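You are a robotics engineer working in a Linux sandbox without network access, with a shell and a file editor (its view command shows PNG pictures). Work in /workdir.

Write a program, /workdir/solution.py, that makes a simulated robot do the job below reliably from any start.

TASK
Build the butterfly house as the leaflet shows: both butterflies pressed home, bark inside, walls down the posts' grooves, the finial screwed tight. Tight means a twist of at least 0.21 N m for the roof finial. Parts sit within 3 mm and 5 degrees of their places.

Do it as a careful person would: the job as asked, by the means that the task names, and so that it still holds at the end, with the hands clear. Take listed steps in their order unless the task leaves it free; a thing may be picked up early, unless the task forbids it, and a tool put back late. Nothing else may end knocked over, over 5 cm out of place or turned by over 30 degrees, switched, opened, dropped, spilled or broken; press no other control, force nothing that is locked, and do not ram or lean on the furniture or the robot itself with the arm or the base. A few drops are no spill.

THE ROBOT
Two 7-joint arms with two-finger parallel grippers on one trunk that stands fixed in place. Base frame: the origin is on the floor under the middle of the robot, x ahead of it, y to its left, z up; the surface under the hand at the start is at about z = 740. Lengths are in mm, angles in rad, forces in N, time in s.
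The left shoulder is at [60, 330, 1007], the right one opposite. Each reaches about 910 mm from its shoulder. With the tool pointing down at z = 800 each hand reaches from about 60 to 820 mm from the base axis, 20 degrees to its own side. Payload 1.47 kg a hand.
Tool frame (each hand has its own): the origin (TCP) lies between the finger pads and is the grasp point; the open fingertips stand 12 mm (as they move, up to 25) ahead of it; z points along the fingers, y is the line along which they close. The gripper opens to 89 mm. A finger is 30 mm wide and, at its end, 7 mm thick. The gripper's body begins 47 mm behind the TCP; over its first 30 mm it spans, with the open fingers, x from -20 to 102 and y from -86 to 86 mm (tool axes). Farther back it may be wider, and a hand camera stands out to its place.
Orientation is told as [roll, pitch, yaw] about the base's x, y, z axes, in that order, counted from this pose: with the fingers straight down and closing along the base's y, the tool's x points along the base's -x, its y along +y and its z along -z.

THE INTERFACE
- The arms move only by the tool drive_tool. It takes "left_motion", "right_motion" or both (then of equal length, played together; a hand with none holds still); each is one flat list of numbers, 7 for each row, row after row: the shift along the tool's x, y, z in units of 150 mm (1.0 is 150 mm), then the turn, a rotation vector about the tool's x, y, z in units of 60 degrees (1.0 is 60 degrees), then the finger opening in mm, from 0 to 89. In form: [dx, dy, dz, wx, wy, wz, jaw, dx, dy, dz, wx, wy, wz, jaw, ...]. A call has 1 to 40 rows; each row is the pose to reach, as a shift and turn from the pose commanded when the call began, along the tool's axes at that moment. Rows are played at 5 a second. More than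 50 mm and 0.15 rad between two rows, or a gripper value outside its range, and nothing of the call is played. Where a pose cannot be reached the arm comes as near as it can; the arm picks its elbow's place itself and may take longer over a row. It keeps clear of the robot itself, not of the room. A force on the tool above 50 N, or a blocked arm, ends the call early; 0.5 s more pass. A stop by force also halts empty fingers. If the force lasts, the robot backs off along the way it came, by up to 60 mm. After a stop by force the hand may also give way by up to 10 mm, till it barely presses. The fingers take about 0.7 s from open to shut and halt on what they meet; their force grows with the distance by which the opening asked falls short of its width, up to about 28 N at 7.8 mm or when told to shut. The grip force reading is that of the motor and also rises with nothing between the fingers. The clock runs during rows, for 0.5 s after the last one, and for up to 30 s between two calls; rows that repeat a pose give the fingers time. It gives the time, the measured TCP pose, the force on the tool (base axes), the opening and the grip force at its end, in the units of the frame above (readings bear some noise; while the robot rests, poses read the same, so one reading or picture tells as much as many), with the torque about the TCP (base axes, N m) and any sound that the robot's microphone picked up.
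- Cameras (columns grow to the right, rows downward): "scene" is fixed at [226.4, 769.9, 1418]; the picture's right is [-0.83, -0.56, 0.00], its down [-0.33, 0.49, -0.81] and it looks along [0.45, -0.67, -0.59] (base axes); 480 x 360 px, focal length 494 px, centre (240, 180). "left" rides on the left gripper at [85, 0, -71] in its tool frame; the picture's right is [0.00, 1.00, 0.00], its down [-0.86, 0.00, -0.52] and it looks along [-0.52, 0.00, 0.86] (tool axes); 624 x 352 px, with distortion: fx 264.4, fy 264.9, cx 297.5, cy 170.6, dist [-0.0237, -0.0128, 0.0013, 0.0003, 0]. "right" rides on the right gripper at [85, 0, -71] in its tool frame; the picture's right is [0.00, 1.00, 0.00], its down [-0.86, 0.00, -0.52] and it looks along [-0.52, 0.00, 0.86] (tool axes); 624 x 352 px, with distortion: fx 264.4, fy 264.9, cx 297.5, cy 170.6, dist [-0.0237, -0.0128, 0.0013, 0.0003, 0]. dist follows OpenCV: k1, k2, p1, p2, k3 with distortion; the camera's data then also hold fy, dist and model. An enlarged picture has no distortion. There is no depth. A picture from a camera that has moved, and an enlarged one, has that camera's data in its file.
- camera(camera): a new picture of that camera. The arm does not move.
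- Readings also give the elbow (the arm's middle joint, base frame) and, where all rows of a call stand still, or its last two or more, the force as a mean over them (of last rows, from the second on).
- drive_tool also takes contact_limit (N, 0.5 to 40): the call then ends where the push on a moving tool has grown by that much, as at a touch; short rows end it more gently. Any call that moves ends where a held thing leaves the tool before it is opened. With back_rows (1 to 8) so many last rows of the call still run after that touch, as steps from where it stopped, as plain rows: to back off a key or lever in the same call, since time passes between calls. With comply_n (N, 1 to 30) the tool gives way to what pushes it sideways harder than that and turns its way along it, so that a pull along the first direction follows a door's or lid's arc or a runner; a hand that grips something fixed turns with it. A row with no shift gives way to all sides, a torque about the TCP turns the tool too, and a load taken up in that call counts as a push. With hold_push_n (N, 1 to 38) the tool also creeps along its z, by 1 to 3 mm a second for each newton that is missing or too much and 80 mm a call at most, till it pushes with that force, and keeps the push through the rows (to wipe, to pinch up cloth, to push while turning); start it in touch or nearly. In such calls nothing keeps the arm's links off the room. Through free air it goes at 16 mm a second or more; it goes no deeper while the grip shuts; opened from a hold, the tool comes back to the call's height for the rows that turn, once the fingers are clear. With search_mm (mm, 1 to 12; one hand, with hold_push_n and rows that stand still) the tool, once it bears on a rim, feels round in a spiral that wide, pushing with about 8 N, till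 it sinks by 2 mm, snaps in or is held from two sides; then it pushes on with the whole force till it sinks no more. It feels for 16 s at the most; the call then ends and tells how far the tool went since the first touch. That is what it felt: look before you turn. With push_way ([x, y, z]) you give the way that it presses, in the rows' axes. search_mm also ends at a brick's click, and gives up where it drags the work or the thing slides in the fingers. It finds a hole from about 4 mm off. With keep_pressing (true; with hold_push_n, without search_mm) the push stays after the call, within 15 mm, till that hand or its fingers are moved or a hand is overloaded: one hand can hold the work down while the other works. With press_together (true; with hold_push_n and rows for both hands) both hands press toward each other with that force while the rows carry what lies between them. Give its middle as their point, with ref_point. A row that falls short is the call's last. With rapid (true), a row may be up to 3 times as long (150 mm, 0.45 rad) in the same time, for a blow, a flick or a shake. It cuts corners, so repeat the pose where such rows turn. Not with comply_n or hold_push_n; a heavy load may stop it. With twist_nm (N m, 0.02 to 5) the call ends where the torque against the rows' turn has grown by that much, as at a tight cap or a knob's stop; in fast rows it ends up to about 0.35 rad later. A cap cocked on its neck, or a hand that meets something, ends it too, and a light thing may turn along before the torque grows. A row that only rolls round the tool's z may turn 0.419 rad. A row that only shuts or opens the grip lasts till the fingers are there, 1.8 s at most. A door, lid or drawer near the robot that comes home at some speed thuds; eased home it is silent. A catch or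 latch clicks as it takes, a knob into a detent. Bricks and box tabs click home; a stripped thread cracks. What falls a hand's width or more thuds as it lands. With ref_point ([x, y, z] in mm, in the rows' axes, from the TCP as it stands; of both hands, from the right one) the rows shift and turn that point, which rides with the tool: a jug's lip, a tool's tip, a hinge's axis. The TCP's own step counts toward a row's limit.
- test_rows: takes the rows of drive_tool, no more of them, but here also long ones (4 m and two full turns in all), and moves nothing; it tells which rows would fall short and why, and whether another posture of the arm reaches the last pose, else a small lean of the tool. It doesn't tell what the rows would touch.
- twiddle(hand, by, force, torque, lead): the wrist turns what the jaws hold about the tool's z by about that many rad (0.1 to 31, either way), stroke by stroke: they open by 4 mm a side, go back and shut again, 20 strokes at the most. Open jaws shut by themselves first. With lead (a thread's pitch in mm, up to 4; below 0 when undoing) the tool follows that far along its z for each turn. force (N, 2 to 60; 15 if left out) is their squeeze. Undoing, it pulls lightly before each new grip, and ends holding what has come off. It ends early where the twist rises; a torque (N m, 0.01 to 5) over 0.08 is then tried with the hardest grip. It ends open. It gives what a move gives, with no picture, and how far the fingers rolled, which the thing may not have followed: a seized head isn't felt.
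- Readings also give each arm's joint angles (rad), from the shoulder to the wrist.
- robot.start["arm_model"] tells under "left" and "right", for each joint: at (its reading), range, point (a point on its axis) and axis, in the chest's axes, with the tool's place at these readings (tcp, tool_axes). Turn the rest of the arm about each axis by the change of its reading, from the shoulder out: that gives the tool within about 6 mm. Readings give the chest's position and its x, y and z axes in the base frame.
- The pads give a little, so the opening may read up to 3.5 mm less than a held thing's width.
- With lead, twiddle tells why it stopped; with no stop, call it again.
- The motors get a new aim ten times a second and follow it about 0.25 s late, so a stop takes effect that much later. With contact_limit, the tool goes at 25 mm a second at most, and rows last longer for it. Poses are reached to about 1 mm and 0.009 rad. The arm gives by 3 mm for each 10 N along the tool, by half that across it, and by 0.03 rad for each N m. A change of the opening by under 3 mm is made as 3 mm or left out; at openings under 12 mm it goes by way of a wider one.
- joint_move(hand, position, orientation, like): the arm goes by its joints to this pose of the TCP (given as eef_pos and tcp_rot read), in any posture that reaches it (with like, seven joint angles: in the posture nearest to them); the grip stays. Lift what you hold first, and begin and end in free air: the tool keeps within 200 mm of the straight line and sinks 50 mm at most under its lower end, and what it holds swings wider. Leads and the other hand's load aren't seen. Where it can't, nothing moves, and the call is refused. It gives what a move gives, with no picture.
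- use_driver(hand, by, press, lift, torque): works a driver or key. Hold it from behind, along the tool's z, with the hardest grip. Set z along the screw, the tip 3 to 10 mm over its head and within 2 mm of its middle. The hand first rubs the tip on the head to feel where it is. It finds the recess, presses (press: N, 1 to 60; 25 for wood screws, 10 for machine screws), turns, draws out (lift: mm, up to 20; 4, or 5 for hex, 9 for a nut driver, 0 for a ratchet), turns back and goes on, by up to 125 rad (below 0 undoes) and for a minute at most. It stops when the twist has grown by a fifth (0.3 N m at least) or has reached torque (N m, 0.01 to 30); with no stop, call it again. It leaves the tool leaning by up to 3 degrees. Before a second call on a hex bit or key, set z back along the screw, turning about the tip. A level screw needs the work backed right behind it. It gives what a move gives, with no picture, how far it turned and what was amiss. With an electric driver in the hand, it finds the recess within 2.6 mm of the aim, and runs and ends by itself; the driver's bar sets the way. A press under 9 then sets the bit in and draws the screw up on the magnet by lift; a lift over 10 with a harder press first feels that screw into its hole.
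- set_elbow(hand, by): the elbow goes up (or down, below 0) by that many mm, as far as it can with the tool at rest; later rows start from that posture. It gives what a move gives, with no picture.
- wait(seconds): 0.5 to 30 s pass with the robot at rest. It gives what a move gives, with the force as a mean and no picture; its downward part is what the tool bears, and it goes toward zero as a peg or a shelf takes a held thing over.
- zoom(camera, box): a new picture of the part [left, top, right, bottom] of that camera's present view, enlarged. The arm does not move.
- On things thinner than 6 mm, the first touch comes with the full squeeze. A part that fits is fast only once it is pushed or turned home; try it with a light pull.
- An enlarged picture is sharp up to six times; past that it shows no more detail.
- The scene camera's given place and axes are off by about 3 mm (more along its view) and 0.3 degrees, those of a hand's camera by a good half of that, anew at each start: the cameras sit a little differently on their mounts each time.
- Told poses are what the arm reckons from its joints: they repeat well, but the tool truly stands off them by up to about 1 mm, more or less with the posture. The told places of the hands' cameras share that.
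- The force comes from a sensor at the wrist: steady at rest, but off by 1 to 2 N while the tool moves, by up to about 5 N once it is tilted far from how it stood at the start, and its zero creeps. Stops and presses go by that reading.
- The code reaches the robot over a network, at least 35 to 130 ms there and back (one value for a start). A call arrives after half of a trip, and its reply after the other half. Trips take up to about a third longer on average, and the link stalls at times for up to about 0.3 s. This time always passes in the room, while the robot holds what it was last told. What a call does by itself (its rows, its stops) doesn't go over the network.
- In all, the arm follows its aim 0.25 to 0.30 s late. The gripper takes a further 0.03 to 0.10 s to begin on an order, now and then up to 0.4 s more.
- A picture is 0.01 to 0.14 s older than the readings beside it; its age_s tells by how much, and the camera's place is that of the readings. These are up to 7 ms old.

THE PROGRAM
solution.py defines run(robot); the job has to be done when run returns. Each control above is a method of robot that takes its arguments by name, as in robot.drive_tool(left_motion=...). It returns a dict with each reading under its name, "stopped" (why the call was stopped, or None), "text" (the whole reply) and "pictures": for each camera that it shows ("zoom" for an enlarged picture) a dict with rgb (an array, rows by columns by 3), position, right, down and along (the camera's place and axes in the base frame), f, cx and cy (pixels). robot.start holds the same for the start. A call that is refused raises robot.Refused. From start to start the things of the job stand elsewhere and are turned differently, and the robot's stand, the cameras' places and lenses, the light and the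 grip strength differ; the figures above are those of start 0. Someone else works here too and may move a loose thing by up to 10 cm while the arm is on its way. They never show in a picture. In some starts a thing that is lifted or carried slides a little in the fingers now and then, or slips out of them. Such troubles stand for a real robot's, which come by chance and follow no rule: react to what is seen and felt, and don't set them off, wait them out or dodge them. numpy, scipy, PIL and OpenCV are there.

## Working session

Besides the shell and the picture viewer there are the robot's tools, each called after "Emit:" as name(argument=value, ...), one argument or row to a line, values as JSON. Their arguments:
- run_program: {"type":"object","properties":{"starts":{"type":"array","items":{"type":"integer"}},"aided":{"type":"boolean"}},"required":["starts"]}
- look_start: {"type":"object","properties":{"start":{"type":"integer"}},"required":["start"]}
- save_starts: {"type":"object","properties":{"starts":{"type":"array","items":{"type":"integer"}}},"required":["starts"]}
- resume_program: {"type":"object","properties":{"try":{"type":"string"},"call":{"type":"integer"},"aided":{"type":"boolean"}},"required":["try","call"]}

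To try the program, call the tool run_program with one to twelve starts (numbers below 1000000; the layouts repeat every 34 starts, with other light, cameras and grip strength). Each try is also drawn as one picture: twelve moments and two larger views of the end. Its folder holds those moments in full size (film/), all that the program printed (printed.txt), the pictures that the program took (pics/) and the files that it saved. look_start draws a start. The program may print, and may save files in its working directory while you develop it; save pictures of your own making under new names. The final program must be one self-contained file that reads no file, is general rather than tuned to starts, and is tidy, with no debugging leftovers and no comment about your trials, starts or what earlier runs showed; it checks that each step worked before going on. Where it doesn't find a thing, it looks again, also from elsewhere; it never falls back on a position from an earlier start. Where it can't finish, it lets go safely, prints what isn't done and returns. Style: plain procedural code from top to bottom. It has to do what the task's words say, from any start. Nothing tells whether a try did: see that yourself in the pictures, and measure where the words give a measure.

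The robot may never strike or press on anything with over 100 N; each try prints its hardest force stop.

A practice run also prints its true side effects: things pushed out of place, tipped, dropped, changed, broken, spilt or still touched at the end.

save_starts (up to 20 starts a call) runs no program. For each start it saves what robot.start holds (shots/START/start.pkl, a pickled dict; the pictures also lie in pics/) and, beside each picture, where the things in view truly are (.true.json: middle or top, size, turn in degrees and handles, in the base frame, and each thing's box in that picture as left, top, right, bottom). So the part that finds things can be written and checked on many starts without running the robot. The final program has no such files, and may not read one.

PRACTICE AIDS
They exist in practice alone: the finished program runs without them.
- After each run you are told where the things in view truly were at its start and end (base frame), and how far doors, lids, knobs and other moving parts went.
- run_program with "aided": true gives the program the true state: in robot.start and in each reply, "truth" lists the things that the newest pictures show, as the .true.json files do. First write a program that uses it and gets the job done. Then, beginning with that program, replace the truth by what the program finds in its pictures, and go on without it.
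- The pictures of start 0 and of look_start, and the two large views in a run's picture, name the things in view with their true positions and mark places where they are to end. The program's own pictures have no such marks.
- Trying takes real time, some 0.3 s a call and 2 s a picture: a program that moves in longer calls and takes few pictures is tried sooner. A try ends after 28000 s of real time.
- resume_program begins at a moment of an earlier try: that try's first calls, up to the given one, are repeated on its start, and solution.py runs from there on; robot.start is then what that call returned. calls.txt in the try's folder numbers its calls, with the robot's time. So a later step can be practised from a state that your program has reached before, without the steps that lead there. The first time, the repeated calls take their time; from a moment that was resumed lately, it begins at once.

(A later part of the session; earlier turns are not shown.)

```bash
cd /workdir && wc -l src/*.py && cat src/a_shapes.py
```

```text
   337 src/a_shapes.py
   218 src/b_arms.py
   192 src/c_fit.py
   228 src/d_robot.py
   366 src/e_find.py
   221 src/f_plan.py
   309 src/g_hands.py
   200 src/h_build.py
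  2071 total
"""Builds the butterfly house that the leaflet shows.

Lengths are in mm. A pose is a 4 x 4 matrix. Every thing is modelled by convex solids; the same
models serve to find it in pictures and to keep the arms clear of it.
"""
import contextlib
import functools
import itertools

import cv2
import numpy as np
from scipy.sparse.csgraph import dijkstra
from scipy.spatial import ConvexHull
from scipy.spatial.transform import Rotation

DEG = np.pi / 180
X, Y, Z = np.eye(3)
HANDS = ("left", "right")
RNG = np.random.default_rng(0)
EDGE_DATA = ("edge", "along", "n1", "n2", "smooth")


# ---------------------------------------------------------------- poses

def pose(place=(0, 0, 0), turn=None):
    T = np.eye(4)
    T[:3, 3] = place
    if turn is not None:
        T[:3, :3] = turn
    return T


def rot(vector):
    return Rotation.from_rotvec(vector).as_matrix()


def rotvec(R):
    return Rotation.from_matrix(R[:3, :3]).as_rotvec()


def yawed(degrees, place=(0, 0, 0)):
    return pose(place, rot(Z * degrees * DEG))


def inv(T):
    return pose(-T[:3, :3].T @ T[:3, 3], T[:3, :3].T)


def at(T, points):
    return np.asarray(points, float) @ T[:3, :3].T + T[:3, 3]


def shifted(T, by):
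    return pose(T[:3, 3] + by, T[:3, :3])


def turned(T, vector, about):
    R = rot(vector)
    return pose(about - R @ about, R) @ T


def norm(v):
    return np.linalg.norm(v, axis=-1)


def unit(v):
    return v / np.maximum(norm(v), 1e-9)[..., None]


def apart(A, B):
    """Distance and angle (degrees) between two poses."""
    return norm(A[:3, 3] - B[:3, 3]), norm(rotvec(inv(A) @ B)) / DEG


# ---------------------------------------------------------------- shapes

def solid(points, colour=None):
    """A convex solid: its face planes, triangles and creases."""
    points = np.array(points, float)
    hull = ConvexHull(points)
    normals = hull.equations[:, :3]
    creases = [(*points[np.delete(hull.simplices[i], k)], normals[i], normals[j])
               for i, others in enumerate(hull.neighbors) for k, j in enumerate(others)
               if i < j and normals[i] @ normals[j] < 0.99999]
    first = np.unique(hull.equations.round(4) + 0.0, axis=0, return_index=True)[1]
    return dict(points=points, colour=colour, planes=hull.equations[first], normals=normals,
                triangles=points[hull.simplices], creases=creases, low=points.min(0), high=points.max(0))


def box(xs, ys, zs, colour=None):
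    return solid(list(itertools.product(xs, ys, zs)), colour)


def taper(levels, colour=None, centre=(0, 0)):
    """A stack of rectangles, each given as (z, half length, half width)."""
    return solid([(centre[0] + i * a, centre[1] + j * b, z)
                  for z, a, b in levels for i in (-1, 1) for j in (-1, 1)], colour)


def lathe(levels, colour=None, centre=(0, 0), sides=24):
    """A stack of circles, each given as (z, radius)."""
    angles = np.arange(sides) * 2 * np.pi / sides
    grow = 1 / np.cos(np.pi / sides / 1.25)
    return solid([(centre[0] + grow * r * np.cos(a), centre[1] + grow * r * np.sin(a), z)
                  for z, r in levels for a in angles], colour)


def outside(piece, points):
    """How far points lie outside a solid (below zero: inside)."""
    return (points @ piece["planes"][:, :3].T + piece["planes"][:, 3]).max(-1)


def filled(solids, cuts, points):
    full = np.any([outside(s, points) < 0 for s in solids], axis=0)
    return full & ~np.any([outside(c, points) < 0.01 for c in cuts], axis=0) if cuts else full


def shape(solids, cuts=(), step=1.0):
    """A thing's model: solids less cuts, with points along its edges and points on its skin."""
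    rows = []
    for piece in list(solids) + list(cuts):
        for a, b, n1, n2 in piece["creases"]:
            count = max(1, round(norm(b - a) / step))
            rows += [(a + (b - a) * (k + 0.5) / count, (b - a) / count, n1, n2) for k in range(count)]
    point, along, n1, n2 = np.array(rows).transpose(1, 0, 2)
    angles = (np.arange(16) + 0.37) * np.pi / 8
    ring = n1[:, None] * np.cos(angles)[:, None] + np.cross(unit(along), n1)[:, None] * np.sin(angles)[:, None]
    share = filled(solids, cuts, point[:, None] + 0.2 * ring).mean(1)
    smooth = (n1 * n2).sum(1) > np.cos(24 * DEG)
    keep = (share > 0) & (share < 1) & (smooth | (share != 0.5))
    triangles = np.concatenate([s["triangles"] for s in solids])
    areas = norm(np.cross(triangles[:, 1] - triangles[:, 0], triangles[:, 2] - triangles[:, 0])) / 2
    pick = RNG.choice(len(areas), 1500, p=areas / areas.sum())
    skin = (triangles[pick] * RNG.dirichlet([1, 1, 1], len(pick))[..., None]).sum(1)
    normal = np.concatenate([s["normals"] for s in solids])[pick]
    colour = np.array([s["colour"] for s in solids for _ in s["triangles"]])[pick]
    bare = ~filled(solids, (), skin + 0.1 * normal)
    corners = np.concatenate([s["points"] for s in solids])
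    return dict(solids=solids, edge=point[keep], along=along[keep], n1=n1[keep], n2=n2[keep], smooth=smooth[keep],
                skin=skin[bare], normal=normal[bare], colour=colour[bare], area=np.full(bare.sum(), areas.sum() / len(pick)),
                corners=corners, middle=(corners.min(0) + corners.max(0)) / 2, size=norm(np.ptp(corners, axis=0)))


def merged(members):
    """One model of several, each given with its pose."""
    model = {key: np.concatenate([at(T, m[key]) for m, T in members]) for key in ("edge", "skin", "corners")}
    model.update({key: np.concatenate([m[key] @ T[:3, :3].T for m, T in members]) for key in ("along", "n1", "n2", "normal")})
    model.update({key: np.concatenate([m[key] for m, T in members]) for key in ("smooth", "colour", "area")})
    model["solids"] = [solid(at(T, s["points"]), s["colour"]) for m, T in members for s in m["solids"]]
    return dict(model, middle=members[0][0]["middle"], size=norm(np.ptp(model["corners"], axis=0)))


def slot(x, y, length, width, zs):
    return box((x - length / 2, x + length / 2), (y - width / 2, y + width / 2), zs)


def floor_shape():
    cuts = [slot(x, y, 12.6, 12.6, (8, 20)) for x in (-45, 45) for y in (-45, 45)]
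    cuts += [slot(x, 0, 11, 41, (10, 20)) for x in (-19, 19)]
    cuts += [lathe([(8, r), (20, r)], centre=c) for r, c in ((15.5, (0, -98)), (4.2, (-52, -108)), (4.2, (52, -108)))]
    return shape([box((-72, 72), (-132, 66), (0, 20), "cedar"), lathe([(20, 3), (244, 3)], "cedar", sides=16)], cuts)


def post_shape():
    grooves = [[(x, y * w, z) for x in (4, 10) for y in (-1, 1) for z, w in levels]
               for levels in (((11, 3.5), (155, 3.5)), ((155, 3.5), (161, 5.4)))]
    cuts = [solid(np.array(g)[:, order]) for g in grooves for order in ([0, 1, 2], [1, 0, 2])]
    return shape([taper([(11, 10, 10), (161, 10, 10)], "ivory"),
                  taper([(0, 3.5, 3.5), (3, 6, 6), (11, 6, 6)], "ivory")], cuts)


def wall_shape(colour, openings):
    cuts = [solid([(x + 4 * np.cos(a), y, 78 + (half - 4) * np.sign(np.sin(a)) + 4 * np.sin(a))
                   for a in np.arange(7.5, 360, 15) * DEG for y in (-3, 3)]) for x, half in openings]
    return shape([taper([(0, 38, 2), (3, 40, 3), (146, 40, 3), (149, 38, 2)], colour)], cuts)


def butterfly_shape(colour, notch, fore, hind):
    wings = [solid([(side * x, y, z + 0.25 * x) for x, y in [(1.5, 0), notch] + outline for z in (49.8, 52.8)], colour)
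             for outline in (fore, hind) for side in (-1, 1)]
    return shape([lathe([(0, 2.7), (1.3, 4), (11, 4)], "pine"), lathe([(11, 6.7), (15, 6.7)], "green"),
                  lathe([(15, 3.8), (38.9, 3.8)], "green"), box((-7, 7), (-11.8, 11.8), (38.9, 51.5), "black")] + wings,
                 step=0.6)


def rack_shape(length, width, cuts):
    return shape([taper([(0, length / 2, width / 2), (20, length / 2, width / 2)], "slate")], cuts)


POST_SEATS = (-75, -25, 25, 75)
WALL_SEATS = ((-52, -50), (52, -50), (-52, 50), (52, 50))
BARK_SEATS = (-90, -40)
STEM_SEATS = (18, 85)
SHAPES = {
    "floor": floor_shape(),
    "post": post_shape(),
    "back wall": wall_shape("pink", []),
    "side wall": wall_shape("teal", [(0, 38)]),
    "front wall": wall_shape("yellow", [(-21, 32), (0, 46), (21, 32)]),
    "bark": shape([taper([(0, 18.5, 3.5), (2.5, 20, 5), (122.5, 20, 5), (125, 18.5, 3.5)], "brown")]),
    "roof": shape([taper([(6, 74, 74), (10, 74, 74), (47, 16, 16)], "red"), taper([(47, 16, 16), (69, 16, 16)], "ivory"),
                   taper([(0, 64, 64), (6, 64, 64)], "ivory")], [slot(0, 0, 7.4, 7.4, (47, 69))]),
    "cup": shape([lathe([(0, 13.4), (2.5, 15), (28, 15)], "copper", sides=32)],
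                 [lathe([(4, 12.8), (28, 12.8)], sides=32)], 0.6),
    "finial": shape([lathe([(0, 14.3), (20, 14.3), (26, 10), (33, 3.8)], "brown", sides=32),
                     lathe([(33, 3.8), (40, 2)], "brown", sides=16)], [lathe([(0, 3.5), (12, 3.5)])], 0.6),
    "orange butterfly": butterfly_shape("orange", (17.5, 0.7),
                                        [(22.8, 7.5), (24.7, 16), (21.9, 20.1), (13, 18.1), (4.3, 10.6)],
                                        [(19.9, -5), (18.5, -12.7), (12, -17.8), (5.9, -14.5), (2.2, -8)]),
    "blue butterfly": butterfly_shape("blue", (15.2, 0.1),
                                      [(20, 1.5), (23.9, 7), (23, 13.3), (17.7, 17.2), (9.7, 16.4), (3.9, 11.4)],
                                      [(19.9, -4.5), (19.4, -11), (13.4, -15.7), (6.4, -14.1), (2.3, -8)]),
    "leaflet": shape([solid([(x + 0.5 * up, y, 0.866 * up) for x in (0, 200) for y in (-900, 900) for up in (0, 310)],
                            "paper")], step=50),
    "post rack": rack_shape(200, 56, [slot(x, 0, 13, 13, (8, 20)) for x in POST_SEATS]),
    "wall rack": rack_shape(210, 140, [slot(x, y, 82.5, 7.2, (6, 20)) for x, y in WALL_SEATS]),
    "bark rack": rack_shape(230, 70, [slot(x, 0, 11.5, 41.5, (8, 20)) for x in BARK_SEATS]
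                            + [lathe([(8, 4.7), (20, 4.7)], centre=(x, 0)) for x in STEM_SEATS]),
    "haze": shape([box((380, 1100), (-900, 900), (700, 985), "paper")], step=200),
    "wrist": shape([taper([(-250, 52, 52), (-150, 45, 45)], "ivory")], step=10),
    "hand": shape([box((-58, 108), (-86, 86), (-150, 25), "black")], step=10),
    "forearm": shape([taper([(-330, 55, 55), (50, 55, 55)], "ivory", (-15, 0))], step=10),
}


def tip_reach(gap):
    """How far the fingertips stand ahead of the TCP at this opening."""
    return np.sqrt(52 ** 2 - (gap / 2 - 9) ** 2) - 26.5


def finger_solids(gap):
    """Pads, their backs and the linkage, in the tool's frame."""
    half, tip = gap / 2, tip_reach(gap)
    elbow = [np.interp(gap, (0, 10, 30, 60, 89), v) for v in ((52, 57.5, 66, 77.5, 86), (-39.5, -42, -49, -58, -71))]
    pieces = [[(x, half + y, tip + z) for x, z in ((-16, -42), (16, -42), (-16, -3), (16, -3), (-13, 0), (13, 0))
               for y in (0, 6.6)],
              [(x, half + y, tip + z) for x, z in ((-8.5, -42), (8.5, -42), (-8.5, -15), (8.5, -15), (-4, -10.3), (4, -10.3))
               for y in (6.6, 13.4)],
              [(x, y, z) for x in (-15, 15) for y, z in ((half + 2, tip - 42), (half + 16, tip - 42), (10, -55), (40, -55))],
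              [(x, y, z) for x in (-8, 8) for y, z in ((half + 16, tip - 42), (elbow[0], elbow[1] + 4),
                                                       (elbow[0], elbow[1] - 4), (40, elbow[1] - 26))]]
    return [solid(np.array(p) * (1, side, 1), "black") for p in pieces for side in (-1, 1)]


# ---------------------------------------------------------------- the things of the job

WALLS = ("side wall", "back wall", "front wall")
BUTTERFLIES = ("orange butterfly", "blue butterfly")
SMALL = ("cup", "finial", *BUTTERFLIES)
SYMMETRY = {**dict.fromkeys(WALLS, 2), "bark": 2, "roof": 4, "cup": 12, "finial": 12}
# For each rack: the kinds that a seat takes, and where such a part sits.
SEATS = {"post rack": [(("post",), pose((x, 0, 9))) for x in POST_SEATS],
         "wall rack": [(WALLS, pose((x, y, 6.5))) for x, y in WALL_SEATS],
         "bark rack": [(("bark",), yawed(90, (x, 0, 8))) for x in BARK_SEATS]
         + [(BUTTERFLIES, pose((x, 0, 9))) for x in STEM_SEATS]}
STOCK = {"wall rack": ["side wall", "front wall", "back wall", "side wall"], "bark rack": ["bark"] * 2, "post rack": ["post"] * 4}
BIG = ("floor", "roof", *SEATS)
# How a loose part may rest: its tilt and its roll about its own axis.
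RESTS = {"cup": ((0, 0), (90, 0), (180, 0)), "finial": ((91, 0), (0, 0), (122, 0)),
         "post": ((90, 0), (0, 0)), "bark": ((90, 0), (90, 90), (0, 0)), **dict.fromkeys(WALLS, ((90, 0), (0, 0))),
         **dict.fromkeys(BUTTERFLIES, ((80, 0), (75, 180), (70, 90), (70, -90), (180, 0)))}
# The leaflet's steps. A seat: the kind of part, its pose on the floor and how deep it goes in.
STEPS = (
    [("cup", pose((0, -98, 8)), 12), ("orange butterfly", pose((-52, -108, 9.5)), 11), ("blue butterfly", pose((52, -108, 9.5)), 11)],
    [("bark", yawed(90, (x, 0, 8)), 12) for x in (-19, 19)],
    [("post", yawed(yaw) @ pose((-45, -45, 9)), 11) for yaw in (0, 90, 180, 270)],
    [("side wall", yawed(90, (x, 0, 20)), 150) for x in (-45, 45)] + [("back wall", pose((0, 45, 20)), 150)],
    [("front wall", pose((0, -45, 20)), 150)],
    [("roof", pose((0, 0, 163)), 81)],
    [("finial", pose((0, 0, 233)), 11)],
)
NOW = {}


def add_thing(kind, T=None, base=None, seat=None):
    NOW["things"].append(dict(kind=kind, pose=T, base=base, seat=seat, held=None, done=False, failed=()))
    return NOW["things"][-1]


def things_of(*kinds):
    return [t for t in NOW["things"] if t["kind"] in kinds]


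def members(base):
    return [t for t in NOW["things"] if base is not None and t["base"] is base]


def obstacles(*but):
    return [t for t in NOW["things"] if t["pose"] is not None and not (t["base"] or t)["held"] and not t["held"]
            and not any(t is b for b in but)]


def load(hand):
    return next((t for t in NOW["things"] if t["held"] == hand), None)


def set_pose(thing, T):
    """Notes where a thing is; whatever sits in it goes along."""
    for member in members(thing):
        member["pose"] = None if T is None else T @ member["seat"]
    thing["pose"] = T


def seat_in(thing, base, T):
    thing.update(base=base, seat=inv(base["pose"]) @ T if base else None, held=None)
    set_pose(thing, T)


def lose(thing):
    thing.update(held=None, base=None, done=False)
    set_pose(thing, None)


def model_of(thing):
    """A thing's model, together with whatever sits in it."""
    parts = [(SHAPES[t["kind"]], t["seat"]) for t in members(thing)]
    return merged([(SHAPES[thing["kind"]], np.eye(4))] + parts) if parts else SHAPES[thing["kind"]]


def resting(kind, tilt, roll):
    """The pose of a part at rest, counted from the spot on the table under its middle."""
    R = rot(X * tilt * DEG) @ rot(Z * roll * DEG)
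    middle = R @ SHAPES[kind]["middle"]
    return pose((-middle[0], -middle[1], -(SHAPES[kind]["corners"] @ R.T)[:, 2].min()), R)


def upended(kind, T):
    return T @ turned(np.eye(4), Y * np.pi, SHAPES[kind]["middle"])


def alike(kind, T, other):
    """Of the poses that are as good as T, the one nearest to another pose."""
    if kind in ("bark", "back wall") and T[:3, 2] @ other[:3, 2] < 0:
        T = upended(kind, T)
    step = 360 / SYMMETRY.get(kind, 1) if SYMMETRY.get(kind, 1) <= 4 else 0.1
    R = (inv(T) @ other)[:2, :2]
    return T @ yawed(round(np.arctan2(R[1, 0] - R[0, 1], R.trace()) / DEG / step) * step)
```

```bash
cd /workdir && cat src/b_arms.py src/c_fit.py
```

```text
# ---------------------------------------------------------------- the arms and the room that they need

TABLE = 740.0
LEAFLET = 868.0
SHOULDER = {"left": np.array([60, 330, 1007.0]), "right": np.array([60, -330, 1007.0])}
SIDE = {"left": 1, "right": -1}
SIGNS = {"left": np.array([-1, 1, -1, 1, -1, 1, -1.0]), "right": np.ones(7)}
LOWEST = np.array([-3.054, -2.024, -3.054, 0.5, -3.054, -1.658, -3.054])
HIGHEST = np.array([3.054, 2.059, 3.054, 3.0, 3.054, 2.4, 3.054])
UPPER_ARM, FOREARM, WRIST = np.array([[52.5, 0, 293], [-77.5, 0, 342.5], [-76, 0, 97]])
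FLANGE = yawed(180, (0, 0, 150))
DOWN = np.diag([-1.0, 1, -1])
CAMERA = pose((85, 0, -70.5), np.array([[0, 1, 0], [-0.855, 0, -0.5186], [-0.5186, 0, 0.855]]).T)
HOUSING = [taper([(-47, 21, 49), (-105, 30, 49), (-150, 37.5, 38)]), box((-58, -30), (-16, 16), (-122, -85)),
           solid(at(CAMERA, list(itertools.product((-15, 15), (-15, 15), (-30, -1))))),
           solid([(x, y, z) for x, z in ((30, -112), (30, -148), (104, -100), (88, -88)) for y in (-12, 12)])]
LINK_BALLS = ((4, np.outer(np.arange(-300, 1, 50), Z), 60), (5, np.array([[-40, 0, 0]]), 62),
              (6, np.outer(np.arange(-135, -20, 22), Z), 52))


def spin(axis, angle):
    """Turns about the y axis (1) or the z axis (2) by an array of angles."""
    i, j = (axis + 1) % 3, (axis + 2) % 3
    R = np.zeros(np.shape(angle) + (3, 3))
    R[..., axis, axis] = 1
    R[..., i, i] = R[..., j, j] = np.cos(angle)
    R[..., j, i] = np.sin(angle)
    R[..., i, j] = -R[..., j, i]
    return R


def forward(hand, q):
    """The poses of the seven joints and of the tool, for one posture or for many."""
    q = np.asarray(q) * SIGNS[hand]
    frames = [pose(SHOULDER[hand])]
    for k, offset in enumerate((0, 0, 0, UPPER_ARM, FOREARM, 0, WRIST)):
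        link = np.zeros(q.shape[:-1] + (4, 4))
        link[..., :3, :3], link[..., :3, 3], link[..., 3, 3] = spin(2 - k % 2, q[..., k]), offset, 1
        frames.append(frames[-1] @ link)
    return frames[1:] + [frames[-1] @ FLANGE]


def postures(hand, T):
    """The postures that bring the tool to a pose, sampled along the last joint."""
    q7 = np.linspace(-2.9, 2.9, 120)
    flange = T @ inv(FLANGE)
    R6 = flange[:3, :3] @ spin(2, -q7)
    wrist = flange[:3, 3] - R6 @ WRIST - SHOULDER[hand]
    cosine = (norm(wrist) ** 2 - norm(UPPER_ARM) ** 2 - norm(FOREARM) ** 2) / (2 * norm(UPPER_ARM) * norm(FOREARM))
    q7, R6, wrist, cosine = (v[np.abs(cosine) < 1] for v in (q7, R6, wrist, cosine))
    q4 = np.arccos(cosine) + np.arccos(unit(UPPER_ARM) @ unit(FOREARM))
    seen4, seen6 = UPPER_ARM @ spin(1, q4) + FOREARM, np.einsum("nij,ni->nj", R6, wrist)
    cosine = seen4[:, 2] / np.hypot(seen6[:, 0], seen6[:, 2])
    q7, R6, q4, seen4, seen6, cosine = (v[np.abs(cosine) < 1] for v in (q7, R6, q4, seen4, seen6, cosine))
    q6 = -np.arccos(cosine) - np.arctan2(seen6[:, 0], seen6[:, 2])
    seen5 = np.einsum("nij,nj->ni", spin(1, q6), seen6)
    q5 = np.arctan2(seen4[:, 1], seen4[:, 0]) - np.arctan2(seen5[:, 1], seen5[:, 0])
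    R3 = R6 @ spin(1, -q6) @ spin(2, -q5) @ spin(1, -q4)
    q1, q2, q3 = np.arctan2(R3[:, 1, 2], R3[:, 0, 2]), np.arccos(R3[:, 2, 2].clip(-1, 1)), np.arctan2(R3[:, 2, 1], -R3[:, 2, 0])
    Q = np.r_[np.c_[q1, q2, q3, q4, q5, q6, q7], np.c_[q1 + np.pi, -q2, q3 + np.pi, q4, q5, q6, q7]]
    return ((Q + np.pi) % (2 * np.pi) - np.pi) * SIGNS[hand]


def strain(Q):
    """How awkward postures are: near a joint's end, stretched, twisted or with a straight wrist."""
    spare = np.minimum(Q - LOWEST, HIGHEST - Q)
    cost = 12 * (np.maximum(0.5 - spare, 0) ** 2).sum(-1) + 0.25 * (Q[..., [0, 2, 4]] ** 2).sum(-1)
    return np.where((spare.min(-1) > 0.15) & (Q[..., 5] > 0.25), cost + np.maximum(0.6 - Q[..., 5], 0), np.inf)


def follow(hand, Q, T):
    """The postures that the arm takes on a short straight way from the postures Q to the pose T (nan: none)."""
    for _ in range(12):
        frames = forward(hand, Q)
        tool = frames[7]
        miss = np.c_[(T[:3, 3] - tool[:, :3, 3]) / 300,
                     Rotation.from_matrix(T[:3, :3] @ tool[:, :3, :3].transpose(0, 2, 1)).as_rotvec()]
        if norm(miss).max() < 1e-3:
            break
        axes = np.stack([frames[k][:, :3, 2 - k % 2] for k in range(7)], 1) * SIGNS[hand][:, None]
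        arms = np.stack([tool[:, :3, 3] - frames[k][:, :3, 3] for k in range(7)], 1)
        rates = np.concatenate([np.cross(axes, arms) / 300, axes], 2)
        step = (rates @ np.linalg.solve(rates.transpose(0, 2, 1) @ rates + 1e-4 * np.eye(6), miss[..., None]))[..., 0]
        Q = Q + step / np.maximum(1, norm(step) / 0.25)[:, None]
    return np.where(norm(miss)[:, None] < 2e-3, Q, np.nan)


def dots(solids, spacing):
    """Points spread over the skins of solids, their corners among them."""
    points = [s["points"] for s in solids]
    for triangle in np.concatenate([s["triangles"] for s in solids]):
        n = int(norm(triangle - np.roll(triangle, 1, 0)).max() * 1.5 / spacing) + 1
        points.append(np.array([(i, j, n - i - j) for i in range(n + 1) for j in range(n + 1 - i)]) / n @ triangle)
    points = np.concatenate(points)
    return points[np.sort(np.unique(np.rint(points / spacing), axis=0, return_index=True)[1])]


@functools.cache
def gripper_solids(gap):
    return finger_solids(gap) + HOUSING


@functools.cache
def gripper_balls(gap, coarse=False):
    """Points on the gripper, with the room that each needs around it."""
    solids = gripper_solids(gap)
    groups = ((solids[:8], 14, 3), (solids[8:], 22, 8)) if coarse else ((solids[:4], 6, 1), (solids[4:], 12, 5))
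    return np.concatenate([np.c_[points, np.full(len(points), room)]
                           for group, spacing, room in groups for points in [dots(group, spacing)]])


@functools.cache
def part_balls(kind):
    points = dots(SHAPES[kind]["solids"], 5 + SHAPES[kind]["size"] / 30)
    return np.c_[points, np.zeros(len(points))]


def placed(T, balls):
    """Balls (x, y, z, radius) as carried by one pose or by many."""
    centres = balls[:, :3] @ np.swapaxes(T[..., :3, :3], -1, -2) + T[..., None, :3, 3]
    return np.concatenate([centres, np.broadcast_to(balls[:, 3:], centres.shape[:-1] + (1,))], -1)


def link_balls(frames):
    return np.concatenate([placed(frames[k], np.c_[points, np.full(len(points), radius)])
                           for k, points, radius in LINK_BALLS], -2)


def clearance(balls, things, enough=25.0, table=TABLE):
    """The least room between each set of balls and the table or the things. The thin rod counts as thicker."""
    flat = balls.reshape(-1, 4)
    room = np.minimum(flat[:, 2] - flat[:, 3] - table, enough)
    low, high = (flat[:, :3] - flat[:, 3:] - enough).T.copy(), (flat[:, :3] + flat[:, 3:] + enough).T.copy()
    for thing in things:
        model = SHAPES[thing["kind"]]
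        corners = at(thing["pose"], model["corners"])
        near = np.flatnonzero(low[2] < corners[:, 2].max())
        for k in (0, 1):
            near = near[(low[k, near] < corners[:, k].max()) & (high[k, near] > corners[:, k].min())]
        if len(near):
            local = at(inv(thing["pose"]), flat[near, :3])
            for piece in model["solids"]:
                radius = flat[near, 3] + 6 * (np.sort(piece["high"] - piece["low"])[1] < 7)
                beyond = norm(local - local.clip(piece["low"], piece["high"]))
                close = beyond - radius < room[near]
                distance = outside(piece, local[close])
                distance = np.where(distance > 0, np.maximum(distance, beyond[close]), distance) - radius[close]
                room[near[close]] = np.minimum(room[near[close]], distance)
    return room.reshape(balls.shape[:-1]).min(-1)


def within_reach(hand, poses):
    return all(norm(at(T, (0, 0, -247)) - SHOULDER[hand]) < 720 and SIDE[hand] * T[1, 3] > -270 for T in poses)


def reach(hand, poses, things):
    """The easiest postures for straight moves from the first of the poses to each other one, and their strain."""
    if not within_reach(hand, poses):
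        return None
    Q = postures(hand, poses[0])
    cost = strain(Q)
    if not np.isfinite(cost).any():
        return None
    Q = Q[np.argsort(cost)[:min(np.isfinite(cost).sum(), 25):3]]
    Q = np.stack([Q] + [follow(hand, Q, T) for T in poses[1:]], 1)
    Q = Q[np.isfinite(strain(Q)).all(1)]
    if len(Q):
        Q = Q[clearance(link_balls(forward(hand, Q)), things, 10.0).min(1) > 5]
    if not len(Q):
        return None
    cost = strain(Q).max(1)
    return Q[cost.argmin()], cost.min()


def find_way(hand, start, goal, balls, things, loaded):
    """Postures to pass on a free way to a goal, with these balls riding on the tool. A load goes low over the bench."""
    def room(Q):
        frames = forward(hand, Q)
        tips = placed(frames[7], balls)
        spare = clearance(np.concatenate([tips, link_balls(frames)], 1), things, 40.0)
        spare = np.minimum(spare, frames[7][:, 0, 3] - 355 - 3 * wanted) if loaded else spare
        return frames[7], np.minimum(spare, tips[..., 0].min(1) - 240)

    def is_free(a, b):
        swing = norm(forward(hand, a)[7][:3, 3] - forward(hand, b)[7][:3, 3]) + 200 * np.abs(a - b).max()
        tools, spare = room(np.linspace(a, b, int(swing / 14) + 3))
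        far = norm(tools[:, None, :3, 3] - ends[:, :3, 3])
        return (spare > np.minimum(wanted, (np.minimum(room_at_ends, wanted) - 3 + wanted / 120 * far).min(1))).all()

    nodes = np.array([start, goal])
    for wanted, count in ((25, 0), (25, 30), (16, 30), (9, 60), (4, 100)):
        ends, room_at_ends = room(nodes[:2])
        for T, q in zip(ends, nodes[:2]):
            for k in range(count):
                aside = RNG.normal(size=3) * (60, 60, 0) * (k % 3) - RNG.uniform(0, 80) * T[:3, 2] * (k % 2)
                via = follow(hand, q[None], shifted(T, 240 * ((0.618 * k + wanted / 50) % 1) ** 1.5 * Z + aside))
                if np.isfinite(strain(via)[0]) and room(via)[1][0] > wanted:
                    nodes = np.r_[nodes, via]
        height = (forward(hand, nodes)[7][:, 2, 3] - ends[:, 2, 3].max()).clip(0) / 120 * loaded
        length = norm((nodes[:, None] - nodes) * (1.5, 1.5, 1, 1.2, 0.6, 0.6, 0.4)) + 0.4 + height + height[:, None]
        free = set()
        for _ in range(10 * count + 1):
            before = dijkstra(length, indices=1, return_predecessors=True)[1]
            if before[0] < 0:
                break
            route = [0]
            while route[-1] != 1:
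                route.append(before[route[-1]])
            for a, b in sorted(zip(route, route[1:]), key=min):
                if (a, b) not in free and not is_free(nodes[a], nodes[b]):
                    length[a, b] = length[b, a] = 0
                    break
                free.add((a, b))
            else:
                return nodes[route]
    return None


# ---------------------------------------------------------------- fitting a model to the edges in pictures

FINEST = 0.17


def project(view, points):
    """Pixels and depths of points."""
    d = at(view["from base"], points)
    depth = np.maximum(d[..., 2], 1.0)
    return d[..., :2] / depth[..., None] * view["f"] + view["centre"], d[..., 2]


def in_picture(view, pixels, border=0):
    height, width = view["rgb"].shape[:2]
    return (pixels >= border).all(-1) & (pixels[..., 0] <= width - 1 - border) & (pixels[..., 1] <= height - 1 - border)


def hidden(points, eye, blockers):
    """Which points have a solid between them and the eye. A blocker is (solids, pose, how far it is widened)."""
    covered = np.zeros(len(points), bool)
    for solids, T, widen in blockers:
        start, end = at(inv(T), points), at(inv(T), eye)
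        way = end - start
        for piece in solids:
            middle = (piece["low"] + piece["high"]) / 2
            nearest = np.clip(((middle - start) * way).sum(1) / (way * way).sum(1), 0, 1)
            near = ~covered & (norm(start + nearest[:, None] * way - middle) < norm(piece["high"] - middle) + widen + 1)
            if near.any():
                planes = piece["planes"]
                offset = start[near] @ planes[:, :3].T + planes[:, 3] - widen
                rate = way[near] @ planes[:, :3].T
                t = -offset / np.where(np.abs(rate) < 1e-9, 1e-9, rate)
                enter, leave = np.where(rate <= -1e-9, t, 0).max(1), np.where(rate > -1e-9, t, 1).min(1)
                covered[near] = np.maximum(enter, 0) < np.minimum(leave, 1)
    return covered


def visible_edges(model, T, view, blockers, most=350):
    """Edge points that a view should show: their places, pixels, normals in the picture and lengths.

    Lengths in the picture count in steps of one pixel, or of FINEST mm where that is more; a normal is one step long."""
    eye = view["eye"]
    sight = at(inv(T), eye) - model["edge"]
    outline = ((sight * model["n1"]).sum(1) > 0) != ((sight * model["n2"]).sum(1) > 0)
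    use = outline | ~model["smooth"]
    points = at(T, model["edge"][use])
    pixels, depth = project(view, points)
    step = np.maximum(1, FINEST * view["f"] / depth.clip(30))
    along = project(view, at(T, (model["edge"] + model["along"])[use]))[0] - pixels
    length = norm(along) / step * ((depth > 30) & in_picture(view, pixels, 4))
    spacing = max(3.0, length.sum() / (2 * most))
    count = np.diff(np.floor(np.cumsum(np.r_[0, length]) / spacing))
    index = np.flatnonzero(count)
    index = index[~hidden(points[index], eye, [(model["solids"], T, -0.12)] + blockers)]
    normals = unit(along[index]) @ np.array([[0, 1], [-1, 0]]) * step[index, None]
    return points[index], pixels[index], normals, count[index] * spacing


def pixel_rates(view, points, normals, about):
    """How far each point moves along its normal in the picture for a shift and a turn about a point."""
    d, normals = at(view["from base"], points), normals / norm(normals)[:, None] ** 2
    rate = np.c_[normals, -(normals * d[:, :2]).sum(1) / d[:, 2]] * (view["f"] / d[:, 2:]) @ view["from base"][:3, :3]
    return np.c_[rate, np.cross(points - about, rate)]


def edge_peaks(view, pixels, normals, reach):
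    """The changes of colour met along each normal: their offsets in steps and their strengths (0 to 1)."""
    offsets = np.arange(-reach - 2, reach + 3, dtype=float)
    line = pixels[:, None] + offsets[:, None] * normals[:, None]
    across = (normals @ np.array([[0, 1], [-1, 0]]))[:, None]
    profile = sum(cv2.remap(view["smooth"], (line + k * across).astype(np.float32), None, cv2.INTER_LINEAR,
                            borderMode=cv2.BORDER_REPLICATE) for k in (-1.5, 0, 1.5)) / 3
    slope = norm(profile[:, 2:] - profile[:, :-2]) / 2
    before, here, after = slope[:, :-2], slope[:, 1:-1], slope[:, 2:]
    contrast = here / (1.5 + 0.018 * profile[:, 2:-2].mean(-1))
    strength = contrast ** 2 / (1 + contrast ** 2) * ((here > before) & (here >= after))
    for k in (2, 3):
        wider = np.pad(here, ((0, 0), (k, k)))
        strength *= here > 0.3 * np.maximum(wider[:, :-2 * k], wider[:, 2 * k:])
    where = offsets[2:-2] + 0.5 * (after - before) / np.maximum(2 * here - before - after, 1e-6) * (strength > 0)
    best = np.argsort(-strength, axis=1)[:, :min(8, reach + 1)]
    return np.take_along_axis(where, best, 1), np.take_along_axis(strength, best, 1)


def doubt(shift, tilt, yaw, height=None):
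    """Standard errors of a pose in the base's axes (mm and degrees), as a matrix."""
    return np.diag([shift, shift, shift if height is None else height, tilt * DEG, tilt * DEG, yaw * DEG])


def search_edges(rates, where, strength, weight, start, spread):
    """A random search, narrowing down, for the step that brings the most edge points onto peaks."""
    centre, root = start, np.eye(len(start)) * spread
    reach = int(np.abs(where).max()) + 2
    grid = np.arange(-reach, reach + 0.1, 0.5)
    rows = np.arange(len(rates))[:, None]
    for _ in range(7):
        blur = np.clip(0.35 * np.median(norm(rates @ root)), 1.2, 6)
        table = (strength[..., None] * np.exp(-0.5 * ((where[..., None] - grid) / blur) ** 2)).max(1)
        table = (table - table.mean(1, keepdims=True) * min(1, reach / blur / 8)) * weight[:, None]
        tries = centre + RNG.normal(size=(700, len(start))) @ root.T
        tries[0] = centre
        cell = np.clip(np.rint((rates @ (tries - start).T + reach) * 2).astype(int), 0, len(grid) - 1)
        score = table[rows, cell].sum(0) / weight.sum() - 0.004 * (tries ** 2).sum(1)
        elite = tries[np.argsort(-score)[:40]]
        centre = elite[:10].mean(0)
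        root = np.linalg.cholesky((elite - centre).T @ (elite - centre) / 40 + 1e-8 * np.eye(len(start)))
    return centre


def settle(rates, where, strength, weight, start, states, blurs):
    """Draws each state's edge points onto their nearest peaks. Returns the states, their information and their matches."""
    for blur in blurs:
        miss = where - ((states - start) @ rates.T)[..., None]
        likely = strength * np.exp(-0.5 * (miss / blur) ** 2)
        miss = np.take_along_axis(miss, likely.argmax(2)[..., None], 2)[..., 0]
        trust = likely.max(2) * weight / 12
        information = (trust[:, None] * rates.T) @ rates + np.eye(len(start))
        states = states + np.linalg.solve(information, ((trust * miss) @ rates - states)[..., None])[..., 0]
    miss = where - ((states - start) @ rates.T)[..., None]
    return states, information, (strength * np.exp(-0.5 * (miss / 1.2) ** 2)).max(2) @ weight / weight.sum()


def hop(rates, where, strength, weight, start, centre):
    """The best of the states that are met along the least certain directions."""
    loose = np.linalg.eigh((rates.T * weight) @ rates)[1][:, :2].T
    tries = np.r_[[start], centre + np.multiply.outer(np.linspace(-2.4, 2.4, 21), loose).reshape(-1, len(start))]
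    states, _, matches = settle(rates, where, strength, weight, start, tries, (4, 2.5, 1.5, 1.2))
    return states[(matches - 0.004 * (states ** 2).sum(1)).argmax()]


def fit_edges(model, T0, errors, views, blockers, about=None, searches=1):
    """The pose near T0, within its standard errors, at which the model's edges lie on those in the views.

    Views from other arm postures than the last one's get a small shift of their own. Returns the pose, the share
    of the edges found, and the standard errors that remain."""
    about = at(T0, model["middle"]) if about is None else about
    stands = [s for s in dict.fromkeys(v["stand"] for v in views) if s != views[-1]["stand"]]
    state = np.zeros(6 + 3 * len(stands))
    result = dict(pose=T0, match=0.0, errors=errors, about=about, length=0.0)
    stages = [1.0, 0.5][:searches] + [None, None]
    for number, spread in enumerate(stages):
        step = errors @ state[:6]
        T = shifted(turned(T0, step[3:], about), step[:3])
        rates, where, strength, weight = [], [], [], []
        for view in views:
            own = slice(6 + 3 * stands.index(view["stand"]), 9 + 3 * stands.index(view["stand"])) \
                if view["stand"] in stands else None
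            slack = np.hypot(0.6, 0.003 * norm(view["eye"] - about))
            nudge = slack * state[own] if own else np.zeros(3)
            points, pixels, normals, length = visible_edges(model, shifted(T, nudge), view, blockers + view["blockers"])
            if len(points) < 5:
                continue
            rate = pixel_rates(view, points, normals, about + step[:3])
            full = np.zeros((len(points), len(state)))
            full[:, :6] = rate @ errors
            if own:
                full[:, own] = slack * rate[:, :3]
            reach = int(np.clip(2.5 * spread * np.percentile(norm(full), 80), 7, 70)) if spread else 7
            peaks = edge_peaks(view, pixels, normals, reach)
            for store, value in zip((rates, where, strength, weight), (full, *peaks, length)):
                store.append(value)
        if not rates:
            return result
        rates, where, strength, weight = map(np.concatenate, (rates, where, strength, weight))
        start = state
        if spread:
            few = [values[::1 + len(rates) // 400] for values in (rates, where, strength, weight)]
            state = hop(*few, start, search_edges(*few, start, spread))
        blurs = (2.0, 1.5, 1.2, 1.0) if number < len(stages) - 1 else (1.0, 0.8, 0.7, 0.7)
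        (state,), (information,), (match,) = settle(rates, where, strength, weight, start, state[None], blurs)
    step = errors @ state[:6]
    left = errors @ np.linalg.cholesky(np.linalg.inv(information)[:6, :6])
    return dict(pose=shifted(turned(T0, step[3:], about), step[:3]), match=match, errors=left, about=about + step[:3],
                length=weight.sum())


def error_at(fit, point):
    """The standard error of a fit at a point, along the base's axes."""
    return norm(fit["errors"][:3] + np.cross(fit["errors"][3:].T, point - fit["about"]).T)


def make_view(picture, stand, correction=(0, 0, 0)):
    """A picture with its camera's pose; the correction is a shift of the camera along its own axes."""
    axes = np.array([picture["right"], picture["down"], picture["along"]], float).T
    axes = Rotation.from_matrix(axes).as_matrix()
    eye = picture["position"] + axes @ correction
    rgb = np.asarray(picture["rgb"])
    return dict(rgb=rgb, smooth=cv2.GaussianBlur(rgb.astype(np.float32), (0, 0), 0.7), f=picture["f"], stand=stand,
                centre=np.array([picture["cx"], picture["cy"]]) - 0.5, eye=eye, blockers=[],
                **{"from base": inv(pose(eye, axes))})
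```

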